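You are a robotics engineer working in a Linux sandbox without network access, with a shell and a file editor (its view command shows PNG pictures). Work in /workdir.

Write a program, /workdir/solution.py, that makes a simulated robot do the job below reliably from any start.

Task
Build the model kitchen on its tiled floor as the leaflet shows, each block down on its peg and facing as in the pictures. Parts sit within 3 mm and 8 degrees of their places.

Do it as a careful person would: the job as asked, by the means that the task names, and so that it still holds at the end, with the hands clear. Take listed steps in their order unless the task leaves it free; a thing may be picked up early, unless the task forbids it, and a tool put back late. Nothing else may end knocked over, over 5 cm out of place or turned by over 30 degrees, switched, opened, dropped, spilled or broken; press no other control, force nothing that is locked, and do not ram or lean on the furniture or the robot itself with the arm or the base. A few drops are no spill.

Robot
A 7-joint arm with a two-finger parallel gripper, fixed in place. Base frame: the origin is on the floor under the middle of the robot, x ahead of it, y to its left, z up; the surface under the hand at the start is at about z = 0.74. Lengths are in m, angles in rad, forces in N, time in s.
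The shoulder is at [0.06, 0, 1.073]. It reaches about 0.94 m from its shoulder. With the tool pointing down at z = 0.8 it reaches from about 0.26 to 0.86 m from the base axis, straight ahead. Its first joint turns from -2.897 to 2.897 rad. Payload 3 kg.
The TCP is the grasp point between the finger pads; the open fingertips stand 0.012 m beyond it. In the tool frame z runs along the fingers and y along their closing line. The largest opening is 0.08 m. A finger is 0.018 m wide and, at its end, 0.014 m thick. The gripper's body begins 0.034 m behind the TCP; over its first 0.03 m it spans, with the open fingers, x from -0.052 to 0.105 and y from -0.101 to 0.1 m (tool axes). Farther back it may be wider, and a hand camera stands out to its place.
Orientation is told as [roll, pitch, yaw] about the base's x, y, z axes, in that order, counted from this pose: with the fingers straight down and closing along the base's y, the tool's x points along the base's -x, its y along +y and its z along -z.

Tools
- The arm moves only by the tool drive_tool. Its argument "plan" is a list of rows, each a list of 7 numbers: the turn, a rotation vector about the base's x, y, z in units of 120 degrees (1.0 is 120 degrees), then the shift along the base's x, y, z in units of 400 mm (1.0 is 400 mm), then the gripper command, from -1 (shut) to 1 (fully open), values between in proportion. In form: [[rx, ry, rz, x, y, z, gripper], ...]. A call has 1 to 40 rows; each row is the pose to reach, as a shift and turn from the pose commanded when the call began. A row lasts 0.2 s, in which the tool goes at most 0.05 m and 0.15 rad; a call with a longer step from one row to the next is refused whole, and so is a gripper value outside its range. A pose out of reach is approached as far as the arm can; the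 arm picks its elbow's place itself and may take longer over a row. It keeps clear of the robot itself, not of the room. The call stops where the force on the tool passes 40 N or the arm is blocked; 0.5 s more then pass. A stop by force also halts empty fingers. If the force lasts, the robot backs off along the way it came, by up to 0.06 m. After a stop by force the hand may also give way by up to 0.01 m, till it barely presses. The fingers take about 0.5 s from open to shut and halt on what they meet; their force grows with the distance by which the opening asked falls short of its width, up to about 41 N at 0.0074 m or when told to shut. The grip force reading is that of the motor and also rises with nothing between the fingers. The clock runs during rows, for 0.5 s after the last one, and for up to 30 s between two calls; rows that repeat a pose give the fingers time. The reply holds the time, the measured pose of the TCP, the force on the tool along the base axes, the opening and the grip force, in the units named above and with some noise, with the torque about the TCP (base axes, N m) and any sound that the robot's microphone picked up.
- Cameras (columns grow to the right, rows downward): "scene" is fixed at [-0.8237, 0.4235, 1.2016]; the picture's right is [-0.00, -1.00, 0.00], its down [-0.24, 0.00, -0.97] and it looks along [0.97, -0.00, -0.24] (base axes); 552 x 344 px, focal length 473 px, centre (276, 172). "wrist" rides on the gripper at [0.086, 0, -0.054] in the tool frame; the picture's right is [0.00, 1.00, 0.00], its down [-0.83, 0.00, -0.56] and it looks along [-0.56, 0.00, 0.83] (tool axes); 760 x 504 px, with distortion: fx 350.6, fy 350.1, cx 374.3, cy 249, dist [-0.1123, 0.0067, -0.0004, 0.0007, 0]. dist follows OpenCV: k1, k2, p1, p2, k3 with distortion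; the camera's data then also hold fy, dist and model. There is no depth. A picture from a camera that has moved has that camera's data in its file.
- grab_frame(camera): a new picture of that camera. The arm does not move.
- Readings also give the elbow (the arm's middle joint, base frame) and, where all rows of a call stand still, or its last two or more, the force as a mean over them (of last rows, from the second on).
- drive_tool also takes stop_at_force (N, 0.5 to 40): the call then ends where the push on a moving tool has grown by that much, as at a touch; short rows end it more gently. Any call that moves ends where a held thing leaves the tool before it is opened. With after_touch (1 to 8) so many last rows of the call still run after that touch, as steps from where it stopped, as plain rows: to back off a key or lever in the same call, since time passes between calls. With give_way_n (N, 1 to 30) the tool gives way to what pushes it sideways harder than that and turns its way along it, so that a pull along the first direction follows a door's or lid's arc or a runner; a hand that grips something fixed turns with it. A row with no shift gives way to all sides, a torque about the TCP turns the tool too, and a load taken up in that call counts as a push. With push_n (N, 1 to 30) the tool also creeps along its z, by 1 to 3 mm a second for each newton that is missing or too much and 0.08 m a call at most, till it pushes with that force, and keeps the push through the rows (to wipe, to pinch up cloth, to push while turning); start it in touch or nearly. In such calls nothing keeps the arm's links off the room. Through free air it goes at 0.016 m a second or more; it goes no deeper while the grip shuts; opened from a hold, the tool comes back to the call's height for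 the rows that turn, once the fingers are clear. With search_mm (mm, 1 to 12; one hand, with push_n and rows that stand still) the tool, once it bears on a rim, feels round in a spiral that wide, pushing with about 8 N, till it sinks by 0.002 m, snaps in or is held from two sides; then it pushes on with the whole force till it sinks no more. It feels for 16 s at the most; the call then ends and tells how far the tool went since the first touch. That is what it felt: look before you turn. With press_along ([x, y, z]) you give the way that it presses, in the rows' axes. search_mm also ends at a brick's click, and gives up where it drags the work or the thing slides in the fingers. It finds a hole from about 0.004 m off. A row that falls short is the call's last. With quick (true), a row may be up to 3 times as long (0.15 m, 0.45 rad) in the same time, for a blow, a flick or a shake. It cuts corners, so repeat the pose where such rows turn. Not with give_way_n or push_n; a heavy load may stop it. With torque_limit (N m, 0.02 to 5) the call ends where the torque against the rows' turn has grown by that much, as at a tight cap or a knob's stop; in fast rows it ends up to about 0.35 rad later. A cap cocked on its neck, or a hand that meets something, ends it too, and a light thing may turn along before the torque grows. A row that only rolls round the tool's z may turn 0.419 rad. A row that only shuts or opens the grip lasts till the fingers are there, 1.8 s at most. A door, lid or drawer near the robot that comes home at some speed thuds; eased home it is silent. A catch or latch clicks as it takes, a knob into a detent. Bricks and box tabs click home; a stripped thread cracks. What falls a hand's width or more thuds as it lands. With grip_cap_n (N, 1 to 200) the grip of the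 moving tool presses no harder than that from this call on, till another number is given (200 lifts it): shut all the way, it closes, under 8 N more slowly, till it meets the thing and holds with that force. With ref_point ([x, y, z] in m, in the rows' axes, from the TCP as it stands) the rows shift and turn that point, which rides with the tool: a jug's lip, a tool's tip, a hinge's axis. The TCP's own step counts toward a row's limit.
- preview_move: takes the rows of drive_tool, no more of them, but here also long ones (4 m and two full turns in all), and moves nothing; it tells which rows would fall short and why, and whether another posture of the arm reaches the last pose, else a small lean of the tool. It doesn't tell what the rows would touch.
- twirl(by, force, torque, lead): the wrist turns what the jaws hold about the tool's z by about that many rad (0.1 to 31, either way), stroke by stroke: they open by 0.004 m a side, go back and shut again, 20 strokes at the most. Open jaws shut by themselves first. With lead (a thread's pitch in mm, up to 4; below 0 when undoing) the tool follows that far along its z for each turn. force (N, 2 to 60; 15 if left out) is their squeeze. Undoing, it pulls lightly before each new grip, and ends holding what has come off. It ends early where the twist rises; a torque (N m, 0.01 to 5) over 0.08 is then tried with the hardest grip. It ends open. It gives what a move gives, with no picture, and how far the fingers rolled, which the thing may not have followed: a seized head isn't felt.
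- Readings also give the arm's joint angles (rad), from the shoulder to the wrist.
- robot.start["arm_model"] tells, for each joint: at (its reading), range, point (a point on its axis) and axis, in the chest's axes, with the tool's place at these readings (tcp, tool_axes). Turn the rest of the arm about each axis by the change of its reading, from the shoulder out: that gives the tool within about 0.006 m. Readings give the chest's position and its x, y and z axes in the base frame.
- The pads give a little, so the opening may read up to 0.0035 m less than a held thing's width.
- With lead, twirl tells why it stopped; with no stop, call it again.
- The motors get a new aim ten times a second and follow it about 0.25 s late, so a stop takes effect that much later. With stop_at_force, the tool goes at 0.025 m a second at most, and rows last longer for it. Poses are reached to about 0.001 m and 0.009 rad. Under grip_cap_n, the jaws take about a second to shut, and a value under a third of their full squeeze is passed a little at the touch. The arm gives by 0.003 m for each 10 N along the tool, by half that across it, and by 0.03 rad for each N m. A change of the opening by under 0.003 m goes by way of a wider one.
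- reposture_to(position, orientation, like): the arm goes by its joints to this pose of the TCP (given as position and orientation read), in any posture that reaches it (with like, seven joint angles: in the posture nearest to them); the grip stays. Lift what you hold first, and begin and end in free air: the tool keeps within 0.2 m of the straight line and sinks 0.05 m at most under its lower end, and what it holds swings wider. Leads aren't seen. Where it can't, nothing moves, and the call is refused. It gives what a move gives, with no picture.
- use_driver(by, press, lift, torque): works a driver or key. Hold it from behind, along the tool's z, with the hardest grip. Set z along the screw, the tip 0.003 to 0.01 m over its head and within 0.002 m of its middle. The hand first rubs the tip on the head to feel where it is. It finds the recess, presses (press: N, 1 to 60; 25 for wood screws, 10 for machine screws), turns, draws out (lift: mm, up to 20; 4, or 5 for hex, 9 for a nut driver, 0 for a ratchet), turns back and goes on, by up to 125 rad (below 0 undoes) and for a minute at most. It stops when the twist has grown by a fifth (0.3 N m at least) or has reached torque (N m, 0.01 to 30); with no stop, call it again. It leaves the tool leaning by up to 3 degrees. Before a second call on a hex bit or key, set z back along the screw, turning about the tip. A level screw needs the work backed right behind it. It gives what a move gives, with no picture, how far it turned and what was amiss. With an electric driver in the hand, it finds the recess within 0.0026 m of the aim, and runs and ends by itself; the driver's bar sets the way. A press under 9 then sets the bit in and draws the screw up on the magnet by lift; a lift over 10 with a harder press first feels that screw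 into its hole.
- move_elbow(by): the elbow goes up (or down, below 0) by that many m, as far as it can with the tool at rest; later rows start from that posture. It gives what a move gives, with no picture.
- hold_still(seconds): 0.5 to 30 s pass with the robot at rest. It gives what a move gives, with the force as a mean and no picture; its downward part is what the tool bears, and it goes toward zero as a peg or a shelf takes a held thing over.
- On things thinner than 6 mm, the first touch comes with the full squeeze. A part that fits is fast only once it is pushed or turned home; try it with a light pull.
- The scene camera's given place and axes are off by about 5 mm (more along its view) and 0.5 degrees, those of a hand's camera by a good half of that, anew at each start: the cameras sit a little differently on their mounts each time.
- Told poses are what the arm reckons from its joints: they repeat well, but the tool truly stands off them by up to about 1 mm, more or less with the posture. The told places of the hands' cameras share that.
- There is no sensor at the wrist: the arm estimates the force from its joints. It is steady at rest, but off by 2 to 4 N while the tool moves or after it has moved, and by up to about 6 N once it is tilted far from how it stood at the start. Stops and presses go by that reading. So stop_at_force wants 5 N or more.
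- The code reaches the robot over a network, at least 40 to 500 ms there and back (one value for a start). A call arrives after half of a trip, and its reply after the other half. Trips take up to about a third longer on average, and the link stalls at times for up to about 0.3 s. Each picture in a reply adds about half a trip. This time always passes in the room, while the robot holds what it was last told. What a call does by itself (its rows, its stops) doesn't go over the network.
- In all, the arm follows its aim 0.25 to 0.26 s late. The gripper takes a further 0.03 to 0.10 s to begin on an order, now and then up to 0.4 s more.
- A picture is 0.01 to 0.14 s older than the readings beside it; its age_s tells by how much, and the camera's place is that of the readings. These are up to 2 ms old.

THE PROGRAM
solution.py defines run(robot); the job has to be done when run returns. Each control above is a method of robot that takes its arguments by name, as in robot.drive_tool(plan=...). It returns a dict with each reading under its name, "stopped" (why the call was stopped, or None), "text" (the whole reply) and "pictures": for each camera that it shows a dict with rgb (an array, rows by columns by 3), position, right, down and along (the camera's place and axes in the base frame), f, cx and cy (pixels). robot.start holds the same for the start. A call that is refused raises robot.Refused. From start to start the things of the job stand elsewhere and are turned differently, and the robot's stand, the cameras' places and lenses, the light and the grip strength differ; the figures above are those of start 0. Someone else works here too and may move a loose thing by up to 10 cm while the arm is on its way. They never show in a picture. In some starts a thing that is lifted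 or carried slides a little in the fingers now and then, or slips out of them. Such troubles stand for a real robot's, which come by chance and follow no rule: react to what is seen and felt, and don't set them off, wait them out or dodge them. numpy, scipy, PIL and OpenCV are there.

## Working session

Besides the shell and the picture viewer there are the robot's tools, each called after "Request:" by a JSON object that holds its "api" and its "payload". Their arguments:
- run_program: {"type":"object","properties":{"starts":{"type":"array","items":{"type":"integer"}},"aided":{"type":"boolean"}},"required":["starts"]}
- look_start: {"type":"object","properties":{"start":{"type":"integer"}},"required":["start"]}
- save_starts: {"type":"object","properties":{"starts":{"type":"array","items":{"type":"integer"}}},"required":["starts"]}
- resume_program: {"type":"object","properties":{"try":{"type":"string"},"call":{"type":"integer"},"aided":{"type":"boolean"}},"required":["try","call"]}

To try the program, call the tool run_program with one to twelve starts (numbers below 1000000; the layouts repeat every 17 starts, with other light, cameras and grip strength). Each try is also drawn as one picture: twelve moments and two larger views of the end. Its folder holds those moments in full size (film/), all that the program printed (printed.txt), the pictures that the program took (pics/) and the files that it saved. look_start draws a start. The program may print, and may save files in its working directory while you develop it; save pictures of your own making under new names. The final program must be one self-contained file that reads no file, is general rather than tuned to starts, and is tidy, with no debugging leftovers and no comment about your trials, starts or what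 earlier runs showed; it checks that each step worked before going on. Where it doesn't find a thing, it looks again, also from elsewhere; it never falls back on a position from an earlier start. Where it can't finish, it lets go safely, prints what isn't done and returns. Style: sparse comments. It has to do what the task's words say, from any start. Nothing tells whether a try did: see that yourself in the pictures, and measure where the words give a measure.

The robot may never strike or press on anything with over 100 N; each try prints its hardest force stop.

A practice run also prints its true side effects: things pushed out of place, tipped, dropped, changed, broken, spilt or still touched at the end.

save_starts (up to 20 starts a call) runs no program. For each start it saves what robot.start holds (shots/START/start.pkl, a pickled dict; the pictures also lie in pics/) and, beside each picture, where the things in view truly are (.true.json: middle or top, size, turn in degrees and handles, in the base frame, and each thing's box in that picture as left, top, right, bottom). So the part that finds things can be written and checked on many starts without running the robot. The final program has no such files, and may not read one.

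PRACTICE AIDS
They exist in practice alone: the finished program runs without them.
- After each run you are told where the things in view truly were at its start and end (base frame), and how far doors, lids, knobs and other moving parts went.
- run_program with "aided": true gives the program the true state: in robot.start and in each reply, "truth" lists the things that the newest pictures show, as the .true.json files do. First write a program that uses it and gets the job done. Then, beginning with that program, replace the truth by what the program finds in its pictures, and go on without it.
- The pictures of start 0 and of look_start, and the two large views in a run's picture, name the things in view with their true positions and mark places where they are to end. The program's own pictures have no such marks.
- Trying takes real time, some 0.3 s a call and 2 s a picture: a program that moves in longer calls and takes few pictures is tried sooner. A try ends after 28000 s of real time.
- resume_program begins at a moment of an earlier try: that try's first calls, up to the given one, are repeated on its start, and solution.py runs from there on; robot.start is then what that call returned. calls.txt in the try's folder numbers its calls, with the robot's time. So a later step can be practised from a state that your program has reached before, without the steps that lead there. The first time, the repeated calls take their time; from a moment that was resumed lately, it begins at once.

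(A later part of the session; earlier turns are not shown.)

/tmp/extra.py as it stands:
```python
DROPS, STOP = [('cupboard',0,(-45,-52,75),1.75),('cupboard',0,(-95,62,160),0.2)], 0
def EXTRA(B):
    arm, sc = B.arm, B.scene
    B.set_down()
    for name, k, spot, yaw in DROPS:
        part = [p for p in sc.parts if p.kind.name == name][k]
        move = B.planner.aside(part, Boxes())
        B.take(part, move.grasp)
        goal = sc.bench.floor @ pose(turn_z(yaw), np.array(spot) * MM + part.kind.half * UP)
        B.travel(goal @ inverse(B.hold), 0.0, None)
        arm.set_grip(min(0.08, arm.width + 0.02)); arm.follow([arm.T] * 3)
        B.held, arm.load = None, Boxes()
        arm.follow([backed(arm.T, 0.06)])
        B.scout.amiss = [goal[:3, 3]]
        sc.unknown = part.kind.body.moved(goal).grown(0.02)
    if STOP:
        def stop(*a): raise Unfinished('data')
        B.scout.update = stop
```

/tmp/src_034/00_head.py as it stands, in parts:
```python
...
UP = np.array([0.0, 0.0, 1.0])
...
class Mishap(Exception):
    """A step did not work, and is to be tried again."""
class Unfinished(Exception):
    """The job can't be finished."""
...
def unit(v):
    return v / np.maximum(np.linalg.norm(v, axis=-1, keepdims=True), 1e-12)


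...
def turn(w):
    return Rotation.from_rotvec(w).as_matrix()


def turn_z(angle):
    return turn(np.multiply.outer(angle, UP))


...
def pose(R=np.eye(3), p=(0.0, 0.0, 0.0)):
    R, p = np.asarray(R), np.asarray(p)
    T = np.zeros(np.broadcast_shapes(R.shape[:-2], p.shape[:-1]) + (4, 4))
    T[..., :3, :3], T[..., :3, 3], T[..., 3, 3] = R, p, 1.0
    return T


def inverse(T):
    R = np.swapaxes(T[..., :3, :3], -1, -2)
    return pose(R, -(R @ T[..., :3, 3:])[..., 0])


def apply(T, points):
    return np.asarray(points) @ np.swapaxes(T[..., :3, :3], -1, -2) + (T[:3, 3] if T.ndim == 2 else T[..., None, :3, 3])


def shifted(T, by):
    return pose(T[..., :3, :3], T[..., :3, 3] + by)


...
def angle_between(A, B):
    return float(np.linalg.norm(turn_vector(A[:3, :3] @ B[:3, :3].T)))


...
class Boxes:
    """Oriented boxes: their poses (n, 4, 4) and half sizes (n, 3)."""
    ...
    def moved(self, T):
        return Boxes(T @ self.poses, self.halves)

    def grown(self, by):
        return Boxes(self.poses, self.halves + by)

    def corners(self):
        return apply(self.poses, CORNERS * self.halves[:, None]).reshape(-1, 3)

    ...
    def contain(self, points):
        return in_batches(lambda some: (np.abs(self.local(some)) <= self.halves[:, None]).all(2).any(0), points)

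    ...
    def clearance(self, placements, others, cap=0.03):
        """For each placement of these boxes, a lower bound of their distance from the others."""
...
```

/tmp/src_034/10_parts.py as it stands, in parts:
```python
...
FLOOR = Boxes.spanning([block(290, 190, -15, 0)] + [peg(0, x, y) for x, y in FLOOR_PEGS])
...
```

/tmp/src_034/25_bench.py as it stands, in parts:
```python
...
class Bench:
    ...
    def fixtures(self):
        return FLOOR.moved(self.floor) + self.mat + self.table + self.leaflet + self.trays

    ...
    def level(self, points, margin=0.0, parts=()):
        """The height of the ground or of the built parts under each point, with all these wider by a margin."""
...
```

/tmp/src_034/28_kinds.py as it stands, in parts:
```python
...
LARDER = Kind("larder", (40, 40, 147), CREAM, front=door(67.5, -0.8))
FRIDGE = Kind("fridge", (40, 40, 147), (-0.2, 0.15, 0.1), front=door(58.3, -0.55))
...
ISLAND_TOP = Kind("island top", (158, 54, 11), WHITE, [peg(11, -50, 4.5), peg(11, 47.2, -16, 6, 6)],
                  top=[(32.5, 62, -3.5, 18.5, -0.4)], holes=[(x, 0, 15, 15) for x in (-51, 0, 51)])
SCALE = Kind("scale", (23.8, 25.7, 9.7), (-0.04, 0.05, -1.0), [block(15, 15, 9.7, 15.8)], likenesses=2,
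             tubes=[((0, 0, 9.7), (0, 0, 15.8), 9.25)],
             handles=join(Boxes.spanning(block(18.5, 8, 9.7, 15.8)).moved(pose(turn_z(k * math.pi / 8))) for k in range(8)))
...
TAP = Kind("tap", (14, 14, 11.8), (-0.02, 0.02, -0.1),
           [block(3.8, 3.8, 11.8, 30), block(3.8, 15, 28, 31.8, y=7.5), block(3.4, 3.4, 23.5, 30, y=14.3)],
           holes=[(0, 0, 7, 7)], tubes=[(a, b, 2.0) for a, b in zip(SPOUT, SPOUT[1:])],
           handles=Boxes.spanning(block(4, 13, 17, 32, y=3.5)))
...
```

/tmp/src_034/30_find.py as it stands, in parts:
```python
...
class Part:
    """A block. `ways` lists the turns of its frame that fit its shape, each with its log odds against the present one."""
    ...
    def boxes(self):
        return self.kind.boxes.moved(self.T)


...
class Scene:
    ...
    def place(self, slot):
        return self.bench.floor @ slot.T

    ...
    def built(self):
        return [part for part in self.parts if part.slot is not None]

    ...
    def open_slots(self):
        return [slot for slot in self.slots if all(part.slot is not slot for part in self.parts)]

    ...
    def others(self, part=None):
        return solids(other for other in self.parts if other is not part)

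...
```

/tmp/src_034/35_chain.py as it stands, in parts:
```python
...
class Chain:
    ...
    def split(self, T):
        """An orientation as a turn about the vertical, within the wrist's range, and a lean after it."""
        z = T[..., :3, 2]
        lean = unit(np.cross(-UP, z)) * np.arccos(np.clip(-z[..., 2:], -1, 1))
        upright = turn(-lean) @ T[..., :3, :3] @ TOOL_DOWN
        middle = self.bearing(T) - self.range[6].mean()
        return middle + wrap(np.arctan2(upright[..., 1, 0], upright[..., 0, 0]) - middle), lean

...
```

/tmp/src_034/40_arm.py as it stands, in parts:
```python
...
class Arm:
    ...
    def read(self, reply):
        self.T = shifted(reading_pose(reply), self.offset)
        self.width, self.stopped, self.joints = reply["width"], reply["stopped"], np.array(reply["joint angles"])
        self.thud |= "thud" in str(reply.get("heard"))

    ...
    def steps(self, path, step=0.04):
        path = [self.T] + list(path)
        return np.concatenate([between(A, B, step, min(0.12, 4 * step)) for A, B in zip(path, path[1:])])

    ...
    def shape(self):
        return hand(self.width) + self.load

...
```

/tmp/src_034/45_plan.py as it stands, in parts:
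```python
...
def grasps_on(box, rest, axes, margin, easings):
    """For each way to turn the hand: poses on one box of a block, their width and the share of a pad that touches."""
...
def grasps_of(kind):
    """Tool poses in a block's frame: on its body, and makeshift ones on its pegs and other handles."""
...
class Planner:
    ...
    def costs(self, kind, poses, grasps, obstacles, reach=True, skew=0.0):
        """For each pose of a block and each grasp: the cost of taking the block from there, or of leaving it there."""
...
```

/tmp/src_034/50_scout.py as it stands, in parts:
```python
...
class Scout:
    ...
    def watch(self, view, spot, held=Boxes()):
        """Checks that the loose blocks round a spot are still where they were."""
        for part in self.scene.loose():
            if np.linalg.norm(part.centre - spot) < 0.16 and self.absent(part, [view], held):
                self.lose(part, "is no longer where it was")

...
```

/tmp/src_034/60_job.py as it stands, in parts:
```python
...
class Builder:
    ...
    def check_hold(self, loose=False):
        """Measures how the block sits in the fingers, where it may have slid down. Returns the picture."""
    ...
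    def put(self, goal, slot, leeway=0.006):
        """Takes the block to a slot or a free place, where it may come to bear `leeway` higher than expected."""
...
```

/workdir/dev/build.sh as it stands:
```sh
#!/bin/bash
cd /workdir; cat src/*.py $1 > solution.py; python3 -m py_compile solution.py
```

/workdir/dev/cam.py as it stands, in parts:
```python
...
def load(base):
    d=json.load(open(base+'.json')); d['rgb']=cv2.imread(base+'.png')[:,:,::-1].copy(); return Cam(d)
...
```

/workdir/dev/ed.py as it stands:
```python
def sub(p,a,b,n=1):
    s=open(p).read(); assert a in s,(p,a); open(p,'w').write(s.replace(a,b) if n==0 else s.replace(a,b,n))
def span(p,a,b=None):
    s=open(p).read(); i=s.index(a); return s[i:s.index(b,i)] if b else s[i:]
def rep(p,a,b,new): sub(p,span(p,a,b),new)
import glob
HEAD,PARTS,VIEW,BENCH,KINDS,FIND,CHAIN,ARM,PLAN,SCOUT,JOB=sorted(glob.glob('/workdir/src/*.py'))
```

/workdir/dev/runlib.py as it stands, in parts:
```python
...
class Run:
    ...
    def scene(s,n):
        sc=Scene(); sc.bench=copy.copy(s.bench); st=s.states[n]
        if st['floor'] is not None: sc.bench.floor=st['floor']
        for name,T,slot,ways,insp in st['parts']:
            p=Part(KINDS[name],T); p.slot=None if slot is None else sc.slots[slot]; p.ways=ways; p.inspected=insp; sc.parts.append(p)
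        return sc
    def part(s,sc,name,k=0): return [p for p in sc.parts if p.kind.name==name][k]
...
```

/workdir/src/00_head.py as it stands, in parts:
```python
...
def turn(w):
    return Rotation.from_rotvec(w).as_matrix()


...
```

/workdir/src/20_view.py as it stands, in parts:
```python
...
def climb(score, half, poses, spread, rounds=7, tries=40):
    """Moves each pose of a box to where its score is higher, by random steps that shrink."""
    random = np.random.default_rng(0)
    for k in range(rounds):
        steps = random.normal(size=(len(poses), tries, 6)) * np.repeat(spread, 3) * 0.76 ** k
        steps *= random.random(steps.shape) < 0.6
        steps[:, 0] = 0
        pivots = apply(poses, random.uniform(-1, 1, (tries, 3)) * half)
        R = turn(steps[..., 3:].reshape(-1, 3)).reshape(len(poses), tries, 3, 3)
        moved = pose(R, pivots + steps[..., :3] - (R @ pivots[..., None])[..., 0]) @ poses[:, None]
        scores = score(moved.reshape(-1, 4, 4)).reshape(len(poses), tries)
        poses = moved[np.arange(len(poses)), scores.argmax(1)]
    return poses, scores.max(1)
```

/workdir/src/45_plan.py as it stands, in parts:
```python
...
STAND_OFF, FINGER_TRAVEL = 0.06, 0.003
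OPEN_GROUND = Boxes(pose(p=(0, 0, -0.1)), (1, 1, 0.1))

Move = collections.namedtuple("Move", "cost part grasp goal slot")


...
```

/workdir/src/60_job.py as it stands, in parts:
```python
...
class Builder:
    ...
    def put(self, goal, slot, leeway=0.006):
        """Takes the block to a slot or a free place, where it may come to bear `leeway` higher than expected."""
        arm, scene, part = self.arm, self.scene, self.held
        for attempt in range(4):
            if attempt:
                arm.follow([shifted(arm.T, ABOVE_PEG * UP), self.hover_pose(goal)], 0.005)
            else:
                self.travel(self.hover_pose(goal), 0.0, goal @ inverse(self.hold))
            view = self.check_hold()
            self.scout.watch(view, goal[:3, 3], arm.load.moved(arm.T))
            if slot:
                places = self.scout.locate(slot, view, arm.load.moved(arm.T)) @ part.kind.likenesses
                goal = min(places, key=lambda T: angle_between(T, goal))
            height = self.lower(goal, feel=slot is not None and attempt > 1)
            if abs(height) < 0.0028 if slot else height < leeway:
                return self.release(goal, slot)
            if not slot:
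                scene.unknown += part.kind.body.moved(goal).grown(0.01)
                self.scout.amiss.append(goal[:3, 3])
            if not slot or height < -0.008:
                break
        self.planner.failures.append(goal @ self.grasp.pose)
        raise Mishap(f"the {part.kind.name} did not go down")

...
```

```bash
cd /workdir; cat dev/plan.py; cat dev/resume.py; cat dev/logger.py; ls dev
```

```text
exec(open('dev/det.py').read().split("if __name__")[0])
def scene_of(s):
    if not os.path.exists(f'/tmp/sc{s}.pkl'):
        sc,arm=scene_of0(s)
        pickle.dump(({k:(v.poses,v.halves) if isinstance(v,Boxes) else v for k,v in vars(sc.bench).items()},[(p.kind.name,p.T) for p in sc.parts]),open(f'/tmp/sc{s}.pkl','wb'))
    b,parts=pickle.load(open(f'/tmp/sc{s}.pkl','rb')); sc=Scene(); sc.bench=Bench.__new__(Bench)
    for k,v in b.items(): setattr(sc.bench,k,Boxes(*v) if isinstance(v,tuple) else v)
    sc.parts=[Part(KINDS[n],T) for n,T in parts]
    class R: start=pickle.load(open(f'/workdir/shots/{s%17}/start.pkl','rb'))
    return sc,Arm(R)
def scene_of0(s):
    b,V=bench_of(s); sc=Scene(); sc.bench=b
    sc.parts=[Part(KINDS[n],T) for n,T in pickle.load(open(f'/tmp/ori{s}.pkl','rb'))]
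    class R: start=pickle.load(open(f'/workdir/shots/{s%17}/start.pkl','rb'))
    for p in sc.parts:
        if p.kind is CUPBOARD:
            p.T=pose(turn_z(heading(p.T)),p.centre) if p.T[2,2]<.9 else p.T
        p.T=refit(p,nearest_views(V,p.centre,5),sc.occluders(p),b)[0]
    return sc,Arm(R)
def desc(sc,m):
    t0=m.part.T@m.grasp.pose; t1=m.goal@m.grasp.pose; f=apply(inverse(sc.bench.floor),m.goal[:3,3])*1000
    return f"{m.part.kind.name[:3]}{'' if m.slot else '>(%d,%d)'%tuple(f[:2])}{'P' if m.grasp.by_peg else 'H' if m.grasp.makeshift else ''}{'SKEW' if m.part.skew else ''}:{m.cost:.1f}/{math.degrees(math.acos(min(1,-t0[2,2]))):.0f}/{math.degrees(math.acos(min(1,-t1[2,2]))):.0f}"
if __name__=='__main__':
  for s in map(int,sys.argv[1:]):
    sc,arm=scene_of(s); P=Planner(arm,sc); t0=time.time(); o=[]; safe=set()
    for it in range(36):
        if not sc.open_slots(): break
        slot=sc.open_slots()[0]; m=None
        m=P.rescue()
        if m: o.append('!')
        if not m:
            for p in sorted([p for p in sc.loose() if p.kind is slot.kind],key=lambda p:distance(p.T,sc.place(slot))-p.moves):
                m=P.towards(p,slot)
                if m: break
        if not m:
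            g=grasps_of(p.kind); o.append(f'STUCK {slot.kind.name} r={np.linalg.norm((p.centre-arm.chain.shoulder)[:2]):.3f} {p.T[2]} {P.costs(p.kind,p.T[None],g,sc.obstacles(p),False).min()} {P.takings(p).min()}'); break
        o.append(desc(sc,m)) if (not m.slot or m.cost>3) else None
        G=m.grasp.pose; obs=sc.obstacles(m.part)
        m.part.T=skewed(m.part.T@G,m.part.skew)@inverse(G); a=backed(m.part.T@G,STAND_OFF)
        if arm.route(arm.T,a,hand(m.grasp.width+.006),sc.obstacles()) is None: o.append('NOROUTE1')
        if arm.route(shifted(m.part.T@G,.03*UP),shifted(m.goal@G,.018*UP),hand(m.grasp.width)+m.part.kind.boxes.moved(inverse(G)),obs) is None: o.append('NOROUTE2')
        arm.T=backed(m.goal@G,STAND_OFF)
        m.part.T,m.part.slot=(m.goal if m.slot else laid_flat(m.part.kind,m.goal,sc.bench)),m.slot; m.part.moves+=1
    print(s,f'{time.time()-t0:.0f}s',' '.join(o),flush=True)
"""usage: resume.py RUN PIC [extra.py] -> solution.py that takes up the logged state; prints the call to resume from"""
exec(open('dev/runlib.py').read())
import base64,subprocess
R=Run(sys.argv[1]); n=int(sys.argv[2]); st=R.states[n]
s0=pickle.load(open(f"/workdir/shots/{int(R.dir.split('start')[1])%17}/start.pkl",'rb'))
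data=dict(st=st,L={k:v for k,v in R.L.items() if k!='states'},model=s0['arm_model'])
subprocess.run(['dev/build.sh','dev/logger.py'])
open('solution.py','a').write('''
import base64
_D = pickle.loads(base64.b64decode(%r))
def RESUME(B):
    st, L, arm, sc = _D['st'], _D['L'], B.arm, B.scene
    arm.camera, arm.mount, arm.grey, arm.offset = L['camera'], L['mount'], L['grey'], L['offset']
    arm.read(arm.robot.start); kinds = {s.kind.name: s.kind for s in sc.slots}
    sc.bench = Bench.__new__(Bench)
    for k, v in L['bench'].items(): setattr(sc.bench, k, Boxes(*v) if isinstance(v, tuple) else v)
    for name, T, slot, ways, insp in st['parts']:
        p = Part(kinds[name], T); p.slot = None if slot is None else sc.slots[slot]; p.ways, p.inspected = ways, insp; sc.parts.append(p)
    B.scout.find_bench = lambda: EXTRA(B) if 'EXTRA' in globals() else None
    B.scout.surveys = 1; arm.grip = arm.width
    if st['held']:
        B.held, B.hold, arm.grip = Part(kinds[st['held']], np.eye(4)), st['hold'], 0.0
        B.held.ways = B.held.ways[:0]; B.held.inspected = True
        B.grasp = np.rec.array([(inverse(B.hold), arm.width + 0.0004, 0.4, False, False)], GRASP)[0]; arm.load = B.held.kind.boxes.moved(B.hold)
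_run2 = run
def run(robot):
    class P:
        Refused = robot.Refused
        def __getattr__(self, k): return getattr(robot, k)
    p = P(); p.start = dict(robot.hold_still(seconds=0.5), arm_model=robot.start.get('arm_model', _D['model']), pictures=robot.grab_frame(camera='wrist')['pictures'])
    _run2(p)
'''%base64.b64encode(pickle.dumps(data)).decode()+(open(sys.argv[3]).read() if len(sys.argv)>3 else ''))
print('call',st['call'],'held',st['held'])


import pickle, time, traceback
class Logged:
    def __init__(self, robot):
        self._r, self._n, self._f, self.pics = robot, 0, open('log.txt', 'w', buffering=1), 0
        self.start, self.Refused, self.t = robot.start, robot.Refused, 0
    def note(self, *a): print('#', *a, file=self._f)
    def __getattr__(self, name):
        def call(**k):
            r = getattr(self._r, name)(**k); self._n += 1; self.t = r.get('t', self.t)
            o = {a: b for a, b in k.items() if a not in ('plan', 'camera')}
            if name == 'grab_frame': self.pics += 1; print(' ', self._n, 'pic', self.pics, file=self._f)
            elif 'position' in r:
                print(' ', self._n, f"t={r['t']:.0f} cpu={time.process_time():.0f} n={len(k.get('plan', ()))}", o or '', r['position'], 'w', r['width'], 'F', r['contact_force'], 'q', *[f'{q:.1f}' for q in r['joint angles']], str(r['stopped'] or '')[:75], str(r.get('sound') or r.get('sounds') or ''), file=self._f)
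            return r
        return call
def _fmt(x, B):
    if isinstance(x, Part): return f'<{x.kind.name} {_fmt(x.T, B)} riv{len(x.rivals)}>'
    if isinstance(x, (Slot,)): return 'slot'
    if isinstance(x, Move): return f'Move({x.cost:.1f} {_fmt(x.part, B)} -> {_fmt(x.goal, B)} {"SLOT" if x.slot else "aside"})'
    if isinstance(x, np.record): return f'grasp(w{x.width*1000:.0f} c{x.contact:.2f}{" P" if x.by_peg else " H" if x.makeshift else ""} at{np.round(x.pose[:3,3]*1000)} z{np.round(x.pose[:3,2],2)} x{np.round(x.pose[:3,0],1)})'
    if isinstance(x, np.ndarray) and x.shape == (4, 4):
        L = inverse(B.scene.bench.floor) @ x if B.scene.bench else x
        return f'({L[0,3]*1000:.1f},{L[1,3]*1000:.1f},{L[2,3]*1000:.1f} y{math.degrees(heading(L)):.1f} t{math.degrees(math.acos(np.clip(L[2,2],-1,1))):.1f})'
    if isinstance(x, tuple): return ' '.join(_fmt(y, B) for y in x)
    if isinstance(x, (float, np.floating)): return f'{x:.4f}'
    if isinstance(x, (View, list, Boxes)): return ''
    return str(x)
_run, _Builder = run, Builder
def run(robot):
    global Builder
    R = Logged(robot); B = _Builder(R); Builder = lambda robot: B; states = []
    if 'RESUME' in globals(): RESUME(B)
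    def trace(obj, name, before=False, extra=None, only=None):
        f = getattr(obj, name)
        def g(*a, **k):
            if before: R.note(name, _fmt(a, B))
            try: r = f(*a, **k)
            except (Mishap, Unfinished) as e:
                if not getattr(e, 'told', 0): R.note('!!', name, e); e.told = 1
                raise
            if not before and (not only or only(r)): R.note(name, _fmt(a, B), '=>', _fmt(r, B), extra(*a) if extra else '')
            return r
        setattr(obj, name, g)
    def state():
        return dict(call=R._n, pic=R.pics, T=B.arm.T, width=B.arm.width, hold=B.hold, held=B.held and B.held.kind.name, floor=B.scene.bench and B.scene.bench.floor,
                    parts=[(p.kind.name, p.T, p.slot and B.scene.slots.index(p.slot), p.ways, p.inspected) for p in B.scene.parts])
    look = B.arm.look
    def look2():
        v = look(); states.append(state()); v.number = R.pics
        d = (v.told @ inverse(B.arm.camera))[:3, 3] - B.arm.T[:3, 3]
        if B.scene.bench and np.abs(d).max() > 0.0005: R.note('creep', np.round(d * 1000, 1))
        return v
    B.arm.look = look2
    def holdinfo(*a):
        D = B.hold @ B.grasp.pose
        return f'd {np.round((B.hold[:3,3]-inverse(B.grasp.pose)[:3,3])*1000,1)} rot {np.round(np.degrees(turn_vector(D[:3,:3])),1)}'
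    for n in ('take', 'put', 'set_down'): trace(B, n, True)
    for n in ('inspect', 'recover', 'check_kitchen'): trace(B.scout, n, True)
    trace(B, 'check_hold', extra=holdinfo); trace(B, 'lower', extra=lambda goal, *a: _fmt(B.arm.T @ B.hold, B)); trace(B, 'travel', only=lambda r: 0)
    trace(B.scout, 'update', extra=lambda *a: 'missing ' + str([k.name for k in B.scene.missing()]) + '\n# ' + '\n# '.join(_fmt(p, B) for p in B.scene.loose()))
    trace(B.scout, 'track', only=lambda r: 0); trace(B.scout, 'locate', only=lambda r: 0); trace(B.scout, 'misfit'); trace(B.scout, 'verify', only=lambda r: 0); trace(B.arm, 'go_by_joints'); trace(B.scout, 'watch', only=lambda r: 0); trace(B.arm, 'route', only=lambda r: r is None)
    G = globals()
    for n in ('refit', 'find_small', 'refind_small'):
        def w(f=G[n], n=n):
            def g(*a, **k):
                r = f(*a, **k)
                if not len(B.scene.unknown) or n == 'find_small': R.note('   ', n, _fmt(r, B))
                return r
            return g
        G[n] = w()
    o = G['orient']
    def o2(part, views, others, close):
        o(part, views, others, close)
        if close: R.note('    orient', part.kind.name, np.round(sorted([-x for x, Q in part.ways])[:5], 1))
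    G['orient'] = o2
    ag = G['agreement']; last = [None]
    def ag2(*a, **k):
        last[0] = ag(*a, **k); return last[0]
    G['agreement'] = ag2
    trace(B.scout, 'absent', extra=lambda p, *a: f'{last[0][0]:.2f} {last[0][1]/len(p.kind.outline.points):.2f}', only=lambda r: r or last[0][0] < .45 and last[0][1] > 30)
    loc = B.scout.locate
    def loc2(*a):
        r = loc(*a)
        if last[0][0] < .55: R.note('    locate share', np.round(last[0], 2))
        return r
    B.scout.locate = loc2
    seen = collections.Counter(); back = B.back_off
    def back2():
        import sys
        key = str(sys.exc_info()[1]); seen[key] += 1
        if seen[key] > 4 or R.t > 3500: raise Unfinished('DEV abort')
        back()
    B.back_off = back2
    try: _run(R)
    except Exception:
        R.note(traceback.format_exc()); print(traceback.format_exc()[-900:])
    finally:
        print(f't={R.t:.0f} cpu={time.process_time():.0f} pics={R.pics} open={len(B.scene.open_slots())}')
        b = B.scene.bench
        pickle.dump(dict(states=states, mount=B.arm.mount, camera=B.arm.camera, grey=B.arm.grey, offset=B.arm.offset,
                         bench=b and {k: (v.poses, v.halves) if isinstance(v, Boxes) else v for k, v in vars(b).items()}), open('log.pkl', 'wb'))
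all.sh
ba.py
basic.py
build.sh
cam.py
crops.py
det.py
drift.py
drop.sh
drop.txt
drop2.txt
e1.py
e10.py
e2.py
e3.py
e4.py
e5.py
e6.py
e7.py
e8.py
e9.py
ed.py
ends.py
faces.pkl
faces.py
fake.py
floor.py
forearm.py
geom.py
hold.py
hold1.py
lib.py
logger.py
lowers.py
marks.py
marks2.py
marks3.py
marks_data.py
mem.py
ontop.py
ori.py
pegs.py
pegs2.py
perch.sh
perch.txt
perchtest.py
pl.py
plan.py
resume.py
runlib.py
seat.py
seats.py
show.py
small.py
solution_015.txt
solution_024.txt
solution_033.txt
solution_034.txt
splash.py
stress.py
tap.py
x004.npy
x005.npy
x12.npy
```

```bash
cd /workdir; cat > /tmp/e2.py <<'EOF'
exec(open('dev/ed.py').read())
sub(JOB,"""            view = self.check_hold()
            self.scout.watch(view, goal[:3, 3], arm.load.moved(arm.T))
""","""            view = self.check_hold()
            if angle_between(arm.T @ self.hold, goal) > 0.3:
                raise Mishap(f"the {part.kind.name} has turned in the fingers")
            self.scout.watch(view, goal[:3, 3], arm.load.moved(arm.T))
""")
EOF
python3 /tmp/e2.py
cat > dev/fuzz.py <<'EOF'
src=open('dev/plan.py').read()
exec(src.split("if __name__")[0])
ALL={s:scene_of(s) for s in range(17,34)}
POOL=collections.defaultdict(list); RMAX=collections.defaultdict(float)
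for s,(sc,arm) in ALL.items():
    for p in sc.parts:
        r=np.linalg.norm((p.centre-arm.chain.shoulder)[:2]); RMAX[p.kind]=max(RMAX[p.kind],r)
        if p.kind.body.clearance(p.T[None],sc.others(p)+sc.bench.leaflet+sc.bench.trays+FLOOR.moved(sc.bench.floor))[0]>.004 or np.abs(p.T[2,:3]).max()>.998:
            POOL[p.kind].append(inverse(sc.bench.frame)@p.T)
scene_real=scene_of
def scene_of(seed):
    rng=np.random.default_rng(seed); sc,arm=scene_real(17+seed%17); b=sc.bench; kinds=[p.kind for p in sc.parts]; sc.parts=[]
    for kind in sorted(kinds,key=lambda k:-k.half.max()):
        for _ in range(2000):
            T=b.frame@POOL[kind][rng.integers(len(POOL[kind]))]
            if np.abs(T[2,:3]).max()>.998:
                lv=b.level(T[None,:3,3])[0]
                T=pose(turn_z(rng.uniform(-3.14,3.14)*(kind is not ISLAND_TOP))@T[:3,:3],T[:3,3]+rng.normal(0,.03,3)*(1,1,0)*(kind is not ISLAND_TOP))
                L=b.level(kind.body.moved(T).corners())
                if np.ptp(L)>0 or abs(L[0]-b.floor[2,3])<.002: continue
                T=shifted(T,(L[0]-lv)*UP)
            if np.linalg.norm((T[:3,3]-arm.chain.shoulder)[:2])>RMAX[kind]+.01 or not b.table.grown((-.04,-.04,1)).contain(T[None,:3,3])[0]: continue
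            if kind.boxes.clearance(T[None],sc.others()+b.leaflet+b.trays+FLOOR.moved(b.floor))[0]>.008: break
        else: print('no place',kind.name)
        sc.parts.append(Part(kind,T))
    return sc,arm
if __name__=='__main__': exec("if __name__"+src.split("if __name__")[1].replace('range(36)','range(60)').replace("print(s,f'","print(s,'moves',it,'open',len(sc.open_slots()),f'"))
EOF
(nice python3 dev/fuzz.py $(seq 100 2 150) > /tmp/f1 2>&1 &) ; (nice python3 dev/fuzz.py $(seq 101 2 151) > /tmp/f2 2>&1 &); python3 dev/resume.py 034_start83 127; sleep 100; cut -c1-200 /tmp/f1 /tmp/f2
```

```text
call 457 held None
Traceback (most recent call last):
  File "/workdir/dev/fuzz.py", line 2, in <module>
    exec(src.split("if __name__")[0])
    ~~~~^^^^^^^^^^^^^^^^^^^^^^^^^^^^^
  File "<string>", line 1
    exec(open('dev/det.py').read().split("
                                         ^
SyntaxError: unterminated string literal (detected at line 1)
Traceback (most recent call last):
  File "/workdir/dev/fuzz.py", line 2, in <module>
    exec(src.split("if __name__")[0])
    ~~~~^^^^^^^^^^^^^^^^^^^^^^^^^^^^^
  File "<string>", line 1
    exec(open('dev/det.py').read().split("
                                         ^
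SyntaxError: unterminated string literal (detected at line 1)
```

```bash
cd /workdir; sed -i 's/src.split("if __name__")\[0\]/src.split("\\nif __name__")[0]/; s/src.split("if __name__")\[1\]/src.split("\\nif __name__")[1]/' dev/fuzz.py
(nice python3 dev/fuzz.py $(seq 100 2 150) > /tmp/f1 2>&1 &) ; (nice python3 dev/fuzz.py $(seq 101 2 151) > /tmp/f2 2>&1 &)
cat > /tmp/x83.py <<'EOF'
def EXTRA(B):
    real = B.set_down
    def once():
        B.set_down = real
        slot = B.scene.open_slots()[0]
        B.put(B.scene.place(slot), slot)
    B.set_down = once
    adv = B.advance
    def adv2(slot):
        if len(B.scene.built()) >= 14: raise Unfinished('DEV enough')
        adv(slot)
    B.advance = adv2
EOF
python3 dev/resume.py 034_start83 128 /tmp/x83.py; sleep 30; cut -c1-200 /tmp/f1 /tmp/f2; sed -n '462,466p' runs/034_start83/calls.txt | cut -c1-150
```

```text
call 463 held island unit
462 1180.9 s drive_tool
463 1181.3 s grab_frame
464 1186.0 s drive_tool
465 1186.5 s grab_frame
466 1197.9 s drive_tool
```

Request:
{"api": "resume_program", "payload": {"try": "034_start83", "call": 464}}

```text
start 83: the program ran to its end; ended at 1280 s after 36 calls; force stops 0; side effects: none; picture: runs/035_start83/film.png
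truly, at the start (base frame, m): model floor middle [0.366, 0.409, 0.76], turned -45.0 degrees; wide drawer block middle [0.323, 0.771, 0.769], turned -38.0 degrees; hob worktop block middle [0.081, 0.567, 0.758], turned 54.0 degrees; splashback block middle [0.402, 0.675, 0.76], turned 136.0 degrees; cooker hood block middle [0.064, 0.669, 0.775], turned -61.0 degrees; low drawer block middle [0.112, 0.467, 0.766], turned -9.0 degrees; double oven block middle [0.183, 0.834, 0.788], turned -16.0 degrees; top cupboard block middle [0.092, 0.806, 0.762], turned -52.0 degrees; tall larder block middle [0.75, 0.117, 0.813], turned 121.0 degrees; low drawer block middle [0.367, 0.622, 0.769], turned 72.0 degrees; coffee machine block middle [0.313, 0.665, 0.788], turned 19.0 degrees; top cupboard block middle [0.228, 0.658, 0.772], turned 71.0 degrees; tall larder block middle [0.806, 0.405, 0.76], turned -128.0 degrees; tall fridge block middle [0.516, 0.136, 0.823], turned 19.0 degrees; island unit block middle [0.662, 0.418, 0.775], turned 103.0 degrees; island unit block middle [0.463, 0.183, 0.778], turned 21.0 degrees
truly, at the end (base frame, m): model floor middle [0.366, 0.409, 0.76], turned -45.0 degrees; wide drawer block middle [0.424, 0.438, 0.794], turned -45.0 degrees; hob worktop block middle [0.424, 0.438, 0.825], turned -45.0 degrees; splashback block middle [0.433, 0.447, 0.847], turned 135.0 degrees; cooker hood block middle [0.431, 0.444, 0.886], turned -45.0 degrees; low drawer block middle [0.465, 0.398, 0.784], turned -44.0 degrees; double oven block middle [0.384, 0.479, 0.836], turned -45.0 degrees; top cupboard block middle [0.465, 0.399, 0.89], turned -42.0 degrees; tall larder block middle [0.494, 0.369, 0.838], turned -45.0 degrees; low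 drawer block middle [0.384, 0.479, 0.784], turned -45.0 degrees; coffee machine block middle [0.465, 0.398, 0.836], turned -43.0 degrees; top cupboard block middle [0.384, 0.479, 0.89], turned -46.0 degrees; tall larder block middle [0.326, 0.537, 0.838], turned -45.0 degrees; tall fridge block middle [0.355, 0.507, 0.838], turned -44.0 degrees; island unit block middle [0.662, 0.418, 0.775], turned 103.0 degrees; island unit block middle [0.273, 0.431, 0.793], turned -45.0 degrees
Trying again: the island unit has turned in the fingers.
Stopped: DEV enough. Not in place: island unit, island unit, island top, tap, scale.
t=1280 cpu=27 pics=8 open=5
```

```bash
cd /workdir; dev/build.sh ""; cut -c1-170 runs/035_start83/log.txt | head -70; cat /tmp/f1 /tmp/f2 | sed -E 's/^([0-9]+ moves [0-9]+ open [0-9]+ [0-9]+s) .*(STUCK.*)$/\1 \2/; t; s/^([0-9]+ moves [0-9]+ open [0-9]+ [0-9]+s) .*(NOROUTE.).*$/\1 \2/; t; s/^([0-9]+ moves [0-9]+ open [0-9]+ [0-9]+s).*/\1/' | cut -c1-200
```

```text
# put (-81.5,-50.0,25.5 y-0.0 t0.0) slot
  1 t=1190 cpu=1 n=6  [0.2752, 0.4335, 0.8165] w 0.0496 F [4.6, -3.5, 23.7] q 0.9 0.3 0.2 2.4 -0.1 0.4 0.4  
  2 pic 1
# creep [-0.6  0.6  0.1]
# check_hold  =>  d [18.5  0.2 15.1] rot [ 0.1 34.4  0. ]
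# !! put the island unit has turned in the fingers
  3 t=1197 cpu=5 n=6 {'stop_at_force': 8} [0.2723, 0.4308, 0.8346] w 0.0495 F [-0.1, 0.4, -2.1] q 0.9 0.3 0.2 2.5 -0.1 0.4 0.4  
  4 t=1199 cpu=5 n=3 {'stop_at_force': 8} [0.2754, 0.4333, 0.8472] w 0.0495 F [-1.4, 1.2, -2.2] q 0.9 0.2 0.2 2.5 -0.1 0.5 0.4  
# set_down 
  5 pic 2
# check_hold  =>  d [18.5  0.3 14.7] rot [ 0.3 34.6 -0. ]
# put (-221.4,-69.7,10.5 y-150.0 t0.0) None 0.0150
  6 t=1214 cpu=13 n=30  [0.1885, 0.4904, 0.9262] w 0.0495 F [0.0, 1.3, -1.6] q 0.8 0.4 0.5 2.0 -0.2 1.3 -2.0  
  7 t=1218 cpu=13 n=13  [0.158, 0.5107, 0.8181] w 0.0495 F [0.6, -0.1, -2.2] q 0.8 0.7 0.6 1.8 -0.3 1.4 -2.8  
  8 pic 3
# check_hold  =>  d [18.6  0.3 14.8] rot [ 0.4 34.8 -0.1]
  9 t=1220 cpu=14 n=3 {'stop_at_force': 8} [0.1581, 0.5106, 0.8097] w 0.0495 F [-0.7, 0.5, -1.9] q 0.8 0.8 0.6 1.8 -0.3 1.3 -2.8  
  10 t=1222 cpu=14 n=1 {'stop_at_force': 8} [0.1582, 0.5105, 0.8098] w 0.0495 F [0.1, 0.4, -1.4] q 0.8 0.8 0.6 1.8 -0.3 1.3 -2.8  
  11 t=1224 cpu=14 n=16 {'stop_at_force': 7} [0.1579, 0.5113, 0.8008] w 0.0495 F [-1.6, 0.0, -0.4] q 0.9 0.8 0.6 1.8 -0.3 1.3 -2.8 stopped in row 9: the force on the tool
# lower (-221.4,-69.7,10.5 y-150.0 t0.0) => 0.0001 (-221.9,-69.2,10.6 y-149.9 t0.3)
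  12 t=1226 cpu=14 n=1  [0.1579, 0.5113, 0.8008] w 0.0615 F [-2.0, 0.1, -1.2] q 0.9 0.8 0.6 1.8 -0.3 1.3 -2.8  
  13 t=1228 cpu=14 n=6  [0.1663, 0.5439, 0.8501] w 0.0615 F [-1.4, 0.6, -0.5] q 0.9 0.8 0.6 1.6 -0.3 1.5 -2.9  
  14 pic 4
#     refit (-221.8,-69.5,10.5 y-149.7 t0.0) 0.7921
#     refit (-221.8,-69.5,10.5 y-149.7 t0.0) 0.7921
# take <island unit (-221.8,-69.5,10.5 y-149.7 t0.0) riv0> grasp(w50 c1.00 at[ 0. -0.  3.] z[ 0.  0. -1.] x[ 0. -1. -0.])
  15 t=1242 cpu=25 n=0 {'by': 0.3} [0.166, 0.5438, 0.85] w 0.0615 F [-0.6, 0.6, -1.0] q 1.2 0.7 0.3 1.6 -0.1 1.4 -3.0  
  16 t=1245 cpu=25 n=11  [0.1599, 0.5164, 0.8389] w 0.0715 F [0.5, 1.4, -0.5] q 1.1 0.3 0.2 2.3 -0.2 0.5 -3.0  
  17 pic 5
#     refit (-221.8,-69.3,10.3 y-149.5 t0.0) 0.7488
#     refit (-221.9,-69.3,10.5 y-149.6 t0.0) 0.7643
  18 t=1247 cpu=25 n=1  [0.1601, 0.5167, 0.8343] w 0.0715 F [-1.6, 1.1, 0.0] q 1.1 0.4 0.2 2.3 -0.2 0.5 -3.0  
  19 t=1250 cpu=25 n=13 {'stop_at_force': 8} [0.1594, 0.5166, 0.7822] w 0.0715 F [-1.1, 1.2, -1.1] q 1.1 0.5 0.2 2.3 -0.2 0.4 -2.9  
  20 t=1252 cpu=25 n=2 {'stop_at_force': 8} [0.1593, 0.5162, 0.7784] w 0.0715 F [-0.3, 1.2, -0.8] q 1.1 0.5 0.2 2.3 -0.3 0.4 -2.9  
  21 t=1253 cpu=25 n=1  [0.1592, 0.5163, 0.7784] w 0.0497 F [-1.2, 2.5, -1.3] q 1.2 0.5 0.2 2.3 -0.3 0.4 -2.9  
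  22 t=1255 cpu=25 n=4  [0.1595, 0.5166, 0.8032] w 0.0497 F [-0.5, 0.8, -1.2] q 1.1 0.4 0.2 2.3 -0.2 0.4 -2.9  
  23 pic 6
# check_hold  =>  d [ 0.4  0.5 -0.6] rot [0.1 0.  0.1]
# put (-81.5,-50.0,25.5 y-0.0 t0.0) slot
  24 t=1263 cpu=26 n=27  [0.2456, 0.4516, 0.9088] w 0.0497 F [-0.8, 1.8, -1.2] q 1.2 0.1 -0.0 2.4 -0.0 0.6 -0.5  
  25 t=1266 cpu=26 n=11  [0.2733, 0.4314, 0.8112] w 0.0497 F [-0.3, 1.2, -1.2] q 1.3 0.3 -0.2 2.4 0.2 0.4 0.2  
  26 pic 7
# check_hold  =>  d [ 0.3  0.5 -0.4] rot [ 0.2 -0.1  0. ]
  27 t=1269 cpu=26 n=3 {'stop_at_force': 8} [0.2733, 0.4311, 0.8035] w 0.0497 F [-0.6, 1.4, -1.5] q 1.3 0.3 -0.2 2.4 0.2 0.4 0.2  
  28 t=1270 cpu=26 n=1 {'stop_at_force': 8} [0.274, 0.4318, 0.8032] w 0.0497 F [0.1, 1.3, -1.0] q 1.3 0.3 -0.1 2.4 0.2 0.3 0.2  
  29 t=1271 cpu=26 n=2  [0.2734, 0.4309, 0.8025] w 0.0497 F [-0.5, 0.7, -1.7] q 1.3 0.3 -0.1 2.5 0.2 0.3 0.2  
  30 t=1274 cpu=26 n=16 {'stop_at_force': 7} [0.2739, 0.4312, 0.7933] w 0.0497 F [-1.0, -0.2, 0.7] q 1.3 0.4 -0.1 2.4 0.2 0.3 0.2 stopped in row 9: the force on the tool 
# lower (-81.6,-49.7,26.3 y-0.1 t0.1) => -0.0007 (-81.3,-49.5,25.6 y-0.2 t0.4)
  31 t=1275 cpu=26 n=1  [0.2738, 0.4312, 0.7932] w 0.0617 F [-0.6, 0.0, -0.2] q 1.3 0.4 -0.1 2.4 0.2 0.3 0.2  
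  32 t=1277 cpu=26 n=6  [0.2736, 0.4304, 0.8527] w 0.0617 F [0.1, 1.1, -0.6] q 1.3 0.2 -0.2 2.5 0.1 0.5 0.2  
  33 pic 8
# creep [-0.1  0.2  0.7]
# misfit <island unit (-81.5,-50.0,25.5 y-0.0 t0.0) riv0>  => (-81.2,-49.6,24.6 y-0.3 t0.3) 0.7496 0.0013 
  34 t=1280 cpu=27 n=4  [0.2742, 0.4298, 0.9838] w 0.0617 F [-0.4, 1.2, -2.0] q 1.3 -0.1 -0.2 2.4 -0.0 0.8 0.3  
100 moves 24 open 0 98s
102 moves 24 open 0 60s
104 moves 24 open 0 71s
106 moves 24 open 0 62s
108 moves 14 open 7 40s STUCK larder r=0.859 [1.     0.0007 0.0003 0.7599] 0.21113335163054683 inf
110 moves 15 open 7 42s STUCK larder r=0.851 [0.0002 1.     0.0006 0.7601] 0.03656649941032754 inf
112 moves 23 open 0 54s
114 moves 23 open 0 56s
116 moves 32 open 0 97s
118 moves 26 open 0 60s
120 moves 23 open 1 56s STUCK scale r=0.836 [0.187  0.2693 0.9447 0.75  ] 0.9539248724114822 inf
122 moves 23 open 0 54s
124 moves 22 open 0 57s
126 moves 24 open 0 64s
128 moves 23 open 0 46s
130 moves 23 open 2 56s STUCK tap r=0.848 [-0.      0.0001  1.      0.746 ] inf inf
132 moves 24 open 0 50s
134 moves 26 open 0 51s
136 moves 23 open 0 48s
138 moves 26 open 0 64s
140 moves 25 open 0 57s
142 moves 22 open 0 50s
144 moves 23 open 0 39s
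146 moves 23 open 0 44s
148 moves 24 open 0 50s
150 moves 25 open 0 60s
101 moves 27 open 0 108s
103 moves 30 open 0 98s
105 moves 24 open 0 53s
107 moves 27 open 0 72s
109 moves 26 open 0 71s
111 moves 26 open 0 67s
113 moves 28 open 0 73s
115 moves 24 open 0 53s
117 moves 29 open 0 78s
119 moves 24 open 0 60s
121 moves 23 open 0 53s
123 moves 24 open 0 60s
125 moves 24 open 0 61s
127 moves 24 open 0 53s
129 moves 27 open 0 63s
131 moves 16 open 7 44s STUCK larder r=0.846 [-1.     -0.0006  0.0009  0.7608] 0.44714044557185567 inf
133 moves 27 open 0 67s
135 moves 24 open 0 57s
137 moves 25 open 0 52s
139 moves 22 open 0 39s
141 moves 26 open 0 58s
143 moves 26 open 0 60s
145 moves 12 open 9 46s STUCK fridge r=0.853 [-0.001  -1.      0.0002  0.7603] 0.2151732448007606 inf
147 moves 24 open 0 52s
149 moves 22 open 0 47s
151 moves 28 open 0 70s
```

```bash
cd /workdir; grep -n 'skew' src/*.py | cut -c1-170; grep -E '^# (take|put) ' runs/034_start89/log.txt | grep -A1 -E 'larder|fridge' | cut -c1-160; cat > /tmp/st.py <<'EOF'
exec(open('dev/fuzz.py').read().split("\nif __name__")[0])
print({k.name:round(v,3) for k,v in RMAX.items()})
for seed,kind in ((120,SCALE),(130,TAP),(108,LARDER),(110,LARDER),(131,LARDER),(145,FRIDGE)):
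    sc,arm=scene_of(seed); P=Planner(arm,sc); b=sc.bench
    p=max([p for p in sc.parts if p.kind is kind],key=lambda p:np.linalg.norm((p.centre-arm.chain.shoulder)[:2]))
    g=grasps_of(kind); rad=unit((p.centre-arm.chain.shoulder)*(1,1,0))
    print(seed,kind.name,np.round(apply(inverse(b.frame),p.centre)*1000),'radial in part frame',np.round(rad@p.T[:3,:3],2),'gaps',[round(p.kind.boxes.clearance(p.T[None],o,.3)[0],3) for o in (b.leaflet,b.trays)])
    for name,obs in (('ground',b.mat+b.table),('fix',b.fixtures())):
        print('   ',name,[ (P.costs(kind,p.T[None],g,obs,reach).min()) for reach in (False,True)])
EOF
python3 /tmp/st.py
```

```text
src/30_find.py:11:        self.views, self.inspected, self.inspections, self.moves, self.skew = [], False, 0, 0, 0.0
src/45_plan.py:59:def skewed(T, skew):
src/45_plan.py:60:    return pose(turn_z(skew) @ T[..., :3, :3], T[..., :3, 3])
src/45_plan.py:63:def across(width, skew):
src/45_plan.py:64:    """The opening that takes in a block of this width when the hand comes askew."""
src/45_plan.py:65:    return width / math.cos(skew) + 0.018 * math.tan(abs(skew))
src/45_plan.py:102:    def costs(self, kind, poses, grasps, obstacles, reach=True, skew=0.0):
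src/45_plan.py:104:        tools = skewed(poses[:, None] @ grasps.pose, skew)
src/45_plan.py:112:        if skew:
src/45_plan.py:121:            cost[among] += crowding(tools[among], across(width, skew), obstacles)
src/45_plan.py:184:        """The grasps' costs for taking a block. One that is out of reach is taken askew, and turns as the fingers shut."""
src/45_plan.py:187:        for part.skew in (0.0, 0.25, -0.25, 0.5, -0.5):
src/45_plan.py:188:            found = costs(obstacles, skew=part.skew)[0]
src/45_plan.py:189:            if np.isfinite(found).any() or np.isfinite(costs(fixed, skew=part.skew)).any():
src/45_plan.py:192:            part.skew = 0.0
src/45_plan.py:256:    def freeing(self, part, T, costs, movable, skew=0.0, depth=2):
src/45_plan.py:264:        blocks = np.array([np.isinf(self.costs(kind, T[None], grasps[chosen], other.boxes, skew=skew)[0]) for other in near])
src/45_plan.py:267:                space = self.arm.space(skewed(T @ grasps.pose[chosen[j]], skew)).grown(0.02)
src/45_plan.py:279:            costs = self.costs(part.kind, part.T[None], grasps_of(part.kind), obstacles, skew=part.skew)[0]
src/45_plan.py:281:                return self.freeing(part, part.T, costs, movable, part.skew, depth)
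src/45_plan.py:298:        costs = taking + leaving + distance(part.T, goals[0]) * (1.5 + 25 * grasps.by_peg) + (np.inf if part.skew else 0)
src/45_plan.py:307:        return not part.skew and self.clearing(part, slot, taking) or self.aside(part, Boxes())
src/60_job.py:88:        planned, widest = skewed(part.T @ grasp.pose, part.skew), across(grasp.width, part.skew)
src/60_job.py:94:        tool = skewed(part.T @ grasp.pose, part.skew)
src/60_job.py:105:        sides = [grasp.width] if grasp.makeshift or part.skew else 2 * part.kind.half
src/60_job.py:114:        if not part.skew:
src/60_job.py:119:        self.check_hold(loose=bool(part.skew or grasp.makeshift))
# take <fridge (552.1,17.7,-4.4 y94.8 t90.0) riv0> grasp(w40 c1.00 at[ -2.   0. -13.] z[ 0.97  0.   -0.26] x[0.3 0.  1. ])
# put (500.4,40.3,50.6 y120.0 t8.4) None
# take <fridge (503.6,31.9,48.5 y120.0 t0.2) riv0> grasp(w40 c1.00 at[-0.  0. 52.] z[ 0.  0. -1.] x[-1.  0. -0.])
# put (-77.5,62.0,73.5 y0.0 t0.0) slot
# take <larder (208.5,260.6,46.0 y-100.2 t38.4) riv0> grasp(w40 c0.99 at[12.  0. 43.] z[-0.71  0.   -0.71] x[ 0.7  0.  -0.7])
# put (190.4,40.3,58.5 y-30.0 t0.0) None
# take <larder (189.9,40.8,58.4 y-29.4 t0.1) riv0> grasp(w40 c1.00 at[-0.  0. 58.] z[ 0.  0. -1.] x[-1.  0. -0.])
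# put (-118.5,62.0,73.5 y0.0 t0.0) slot
--
# take <larder (351.8,285.2,-4.9 y-162.0 t90.0) riv0> grasp(w40 c0.93 at[ 15.   0. -51.] z[-0.87  0.    0.5 ] x[-0.5  0.  -0.9])
# put (520.4,-79.7,-5.0 y-18.1 t90.0) None
# take <larder (520.9,-78.3,-5.2 y-114.7 t90.0) riv0> grasp(w40 c1.00 at[ 8.  0. 26.] z[-0.87  0.   -0.5 ] x[ 0.5  0.  -0.9])
# put (118.5,62.0,73.5 y0.0 t0.0) slot
{'island top': np.float64(0.864), 'fridge': np.float64(0.876), 'larder': np.float64(0.868), 'wide drawer': np.float64(0.815), 'cupboard': np.float64(0.871), 'low drawer': np.float64(0.82), 'coffee machine': np.float64(0.821), 'island unit': np.float64(0.851), 'splashback': np.float64(0.803), 'oven': np.float64(0.862), 'hood': np.float64(0.782), 'hob': np.float64(0.717), 'scale': np.float64(0.88), 'tap': np.float64(0.85)}
120 scale [266. 174.   1.] radial in part frame [-0.8  -0.52  0.31] gaps [np.float64(0.063), np.float64(0.151)]
    ground [np.float64(0.9539248724114818), np.float64(inf)]
    fix [np.float64(0.9539248724114822), np.float64(inf)]
130 tap [432. 173.  -4.] radial in part frame [-0.98  0.2  -0.  ] gaps [np.float64(0.217), np.float64(0.032)]
    ground [np.float64(1.1973226330001494), np.float64(inf)]
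    fix [np.float64(inf), np.float64(inf)]
108 larder [357. 221.  10.] radial in part frame [ 0.   -0.99 -0.1 ] gaps [np.float64(0.09), np.float64(0.013)]
    ground [np.float64(0.036736485805775286), np.float64(inf)]
    fix [np.float64(0.21113335163054683), np.float64(inf)]
110 larder [248. 311.  10.] radial in part frame [ 0.78 -0.    0.63] gaps [np.float64(0.039), np.float64(0.108)]
    ground [np.float64(0.03656649941032754), np.float64(1.0293854706423966)]
    fix [np.float64(0.03656649941032754), np.float64(inf)]
131 larder [353. 285.  10.] radial in part frame [ 0.   -0.94  0.35] gaps [np.float64(0.066), np.float64(0.017)]
    ground [np.float64(0.0363148258362696), np.float64(inf)]
    fix [np.float64(0.44714044557185567), np.float64(inf)]
145 fridge [559.  15.  10.] radial in part frame [ 1.   -0.    0.04] gaps [np.float64(0.3), np.float64(0.13)]
    ground [np.float64(0.03671461483152775), np.float64(inf)]
    fix [np.float64(0.03671461483152775), np.float64(inf)]
```

```bash
cd /workdir; rm -rf /tmp/src_035; cp -r src /tmp/src_035; cat > /tmp/e3.py <<'EOF'
exec(open('dev/ed.py').read())
sub(HEAD,"    return Rotation.from_rotvec(w).as_matrix()","    return Rotation.from_rotvec(np.reshape(w, (-1, 3))).as_matrix().reshape(np.shape(w) + (3,))")
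sub(VIEW,"R = turn(steps[..., 3:].reshape(-1, 3)).reshape(len(poses), tries, 3, 3)","R = turn(steps[..., 3:])")
sub(FIND,"[], False, 0, 0, 0.0","[], False, 0, 0, None")
sub(PLAN,"""    return pose(turn_z(skew) @ T[..., :3, :3], T[..., :3, 3])
""","""    if skew is None:
        return T
    level = unit(np.cross(T[..., :3, 1], UP))
    return pose(turn(skew[0] * UP + skew[1] * level) @ T[..., :3, :3], T[..., :3, 3])
""")
sub(PLAN,"""    return width / math.cos(skew) + 0.018 * math.tan(abs(skew))
""","""    angle = math.hypot(*skew) if skew else 0.0
    return width / math.cos(angle) + 0.018 * math.tan(angle)
""")
sub(PLAN,"""OPEN_GROUND = Boxes(pose(p=(0, 0, -0.1)), (1, 1, 0.1))
""","""OPEN_GROUND = Boxes(pose(p=(0, 0, -0.1)), (1, 1, 0.1))
# How far the fingers' closing line may be swung round the vertical, or tipped out of the level.
SKEWS = [(side * swing, side * tip) for swing, tip in ((0.25, 0), (0.5, 0), (0, 0.2), (0, 0.33)) for side in (1, -1)]
""")
sub(PLAN,"reach=True, skew=0.0)","reach=True, skew=None)")
sub(PLAN,"for part.skew in (0.0, 0.25, -0.25, 0.5, -0.5):","for part.skew in [None] + SKEWS:")
sub(PLAN,"part.skew = 0.0","part.skew = None")
sub(PLAN,"movable, skew=0.0, depth=2","movable, skew=None, depth=2")
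EOF
python3 /tmp/e3.py; cat > /tmp/st2.py <<'EOF'
exec(open('dev/fuzz.py').read().split("\nif __name__")[0])
for kind in (SCALE,):
  for poses,width,contact in grasps_on(kind.body, kind.extras, [0], 0.0016, (0,3,6)):
    z=poses[0,:3,2]
    if z[2]<-.1 and z[1]>=-1e-9 and poses[0,0,1]>0: print(kind.name,round(math.degrees(math.acos(-z[2]))),round(contact.max(),2))
for seed,kind in ((120,SCALE),(130,TAP),(108,LARDER),(110,LARDER),(131,LARDER),(145,FRIDGE)):
    sc,arm=scene_of(seed); P=Planner(arm,sc); b=sc.bench
    p=max([p for p in sc.parts if p.kind is kind],key=lambda p:np.linalg.norm((p.centre-arm.chain.shoulder)[:2]))
    g=grasps_of(kind)
    print(seed,kind.name,[round(float(P.costs(kind,p.T[None],g,b.fixtures(),skew=s).min()),1) for s in SKEWS],[round(float(P.costs(kind,p.T[None],g,b.fixtures(),False,skew=s).min()),1) for s in SKEWS])
EOF
python3 /tmp/st2.py
```

```text
scale 0 0.42
scale 15 0.56
scale 30 0.57
scale 45 0.6
scale 60 0.6
scale 75 0.57
120 scale [inf, inf, inf, inf, 2.9, inf, inf, inf] [0.9, 0.9, 0.9, 0.9, 1.3, 1.1, 1.6, 1.3]
130 tap [inf, inf, inf, inf, inf, inf, inf, inf] [inf, inf, inf, inf, inf, inf, inf, inf]
108 larder [inf, inf, inf, inf, inf, inf, inf, inf] [0.0, inf, 0.0, inf, 0.2, 0.2, 0.5, 0.5]
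110 larder [inf, inf, inf, inf, inf, 5.1, 2.0, 0.5] [0.0, 0.0, 0.0, 0.0, 0.2, 0.2, 0.5, 0.5]
131 larder [inf, inf, inf, inf, 1.3, inf, 0.5, 1.1] [0.0, 1.5, 0.0, inf, 0.2, 0.3, 0.5, 0.7]
145 fridge [inf, inf, inf, inf, inf, inf, inf, inf] [0.0, 0.0, 0.0, 0.0, 0.2, 0.2, 0.5, 0.5]
```

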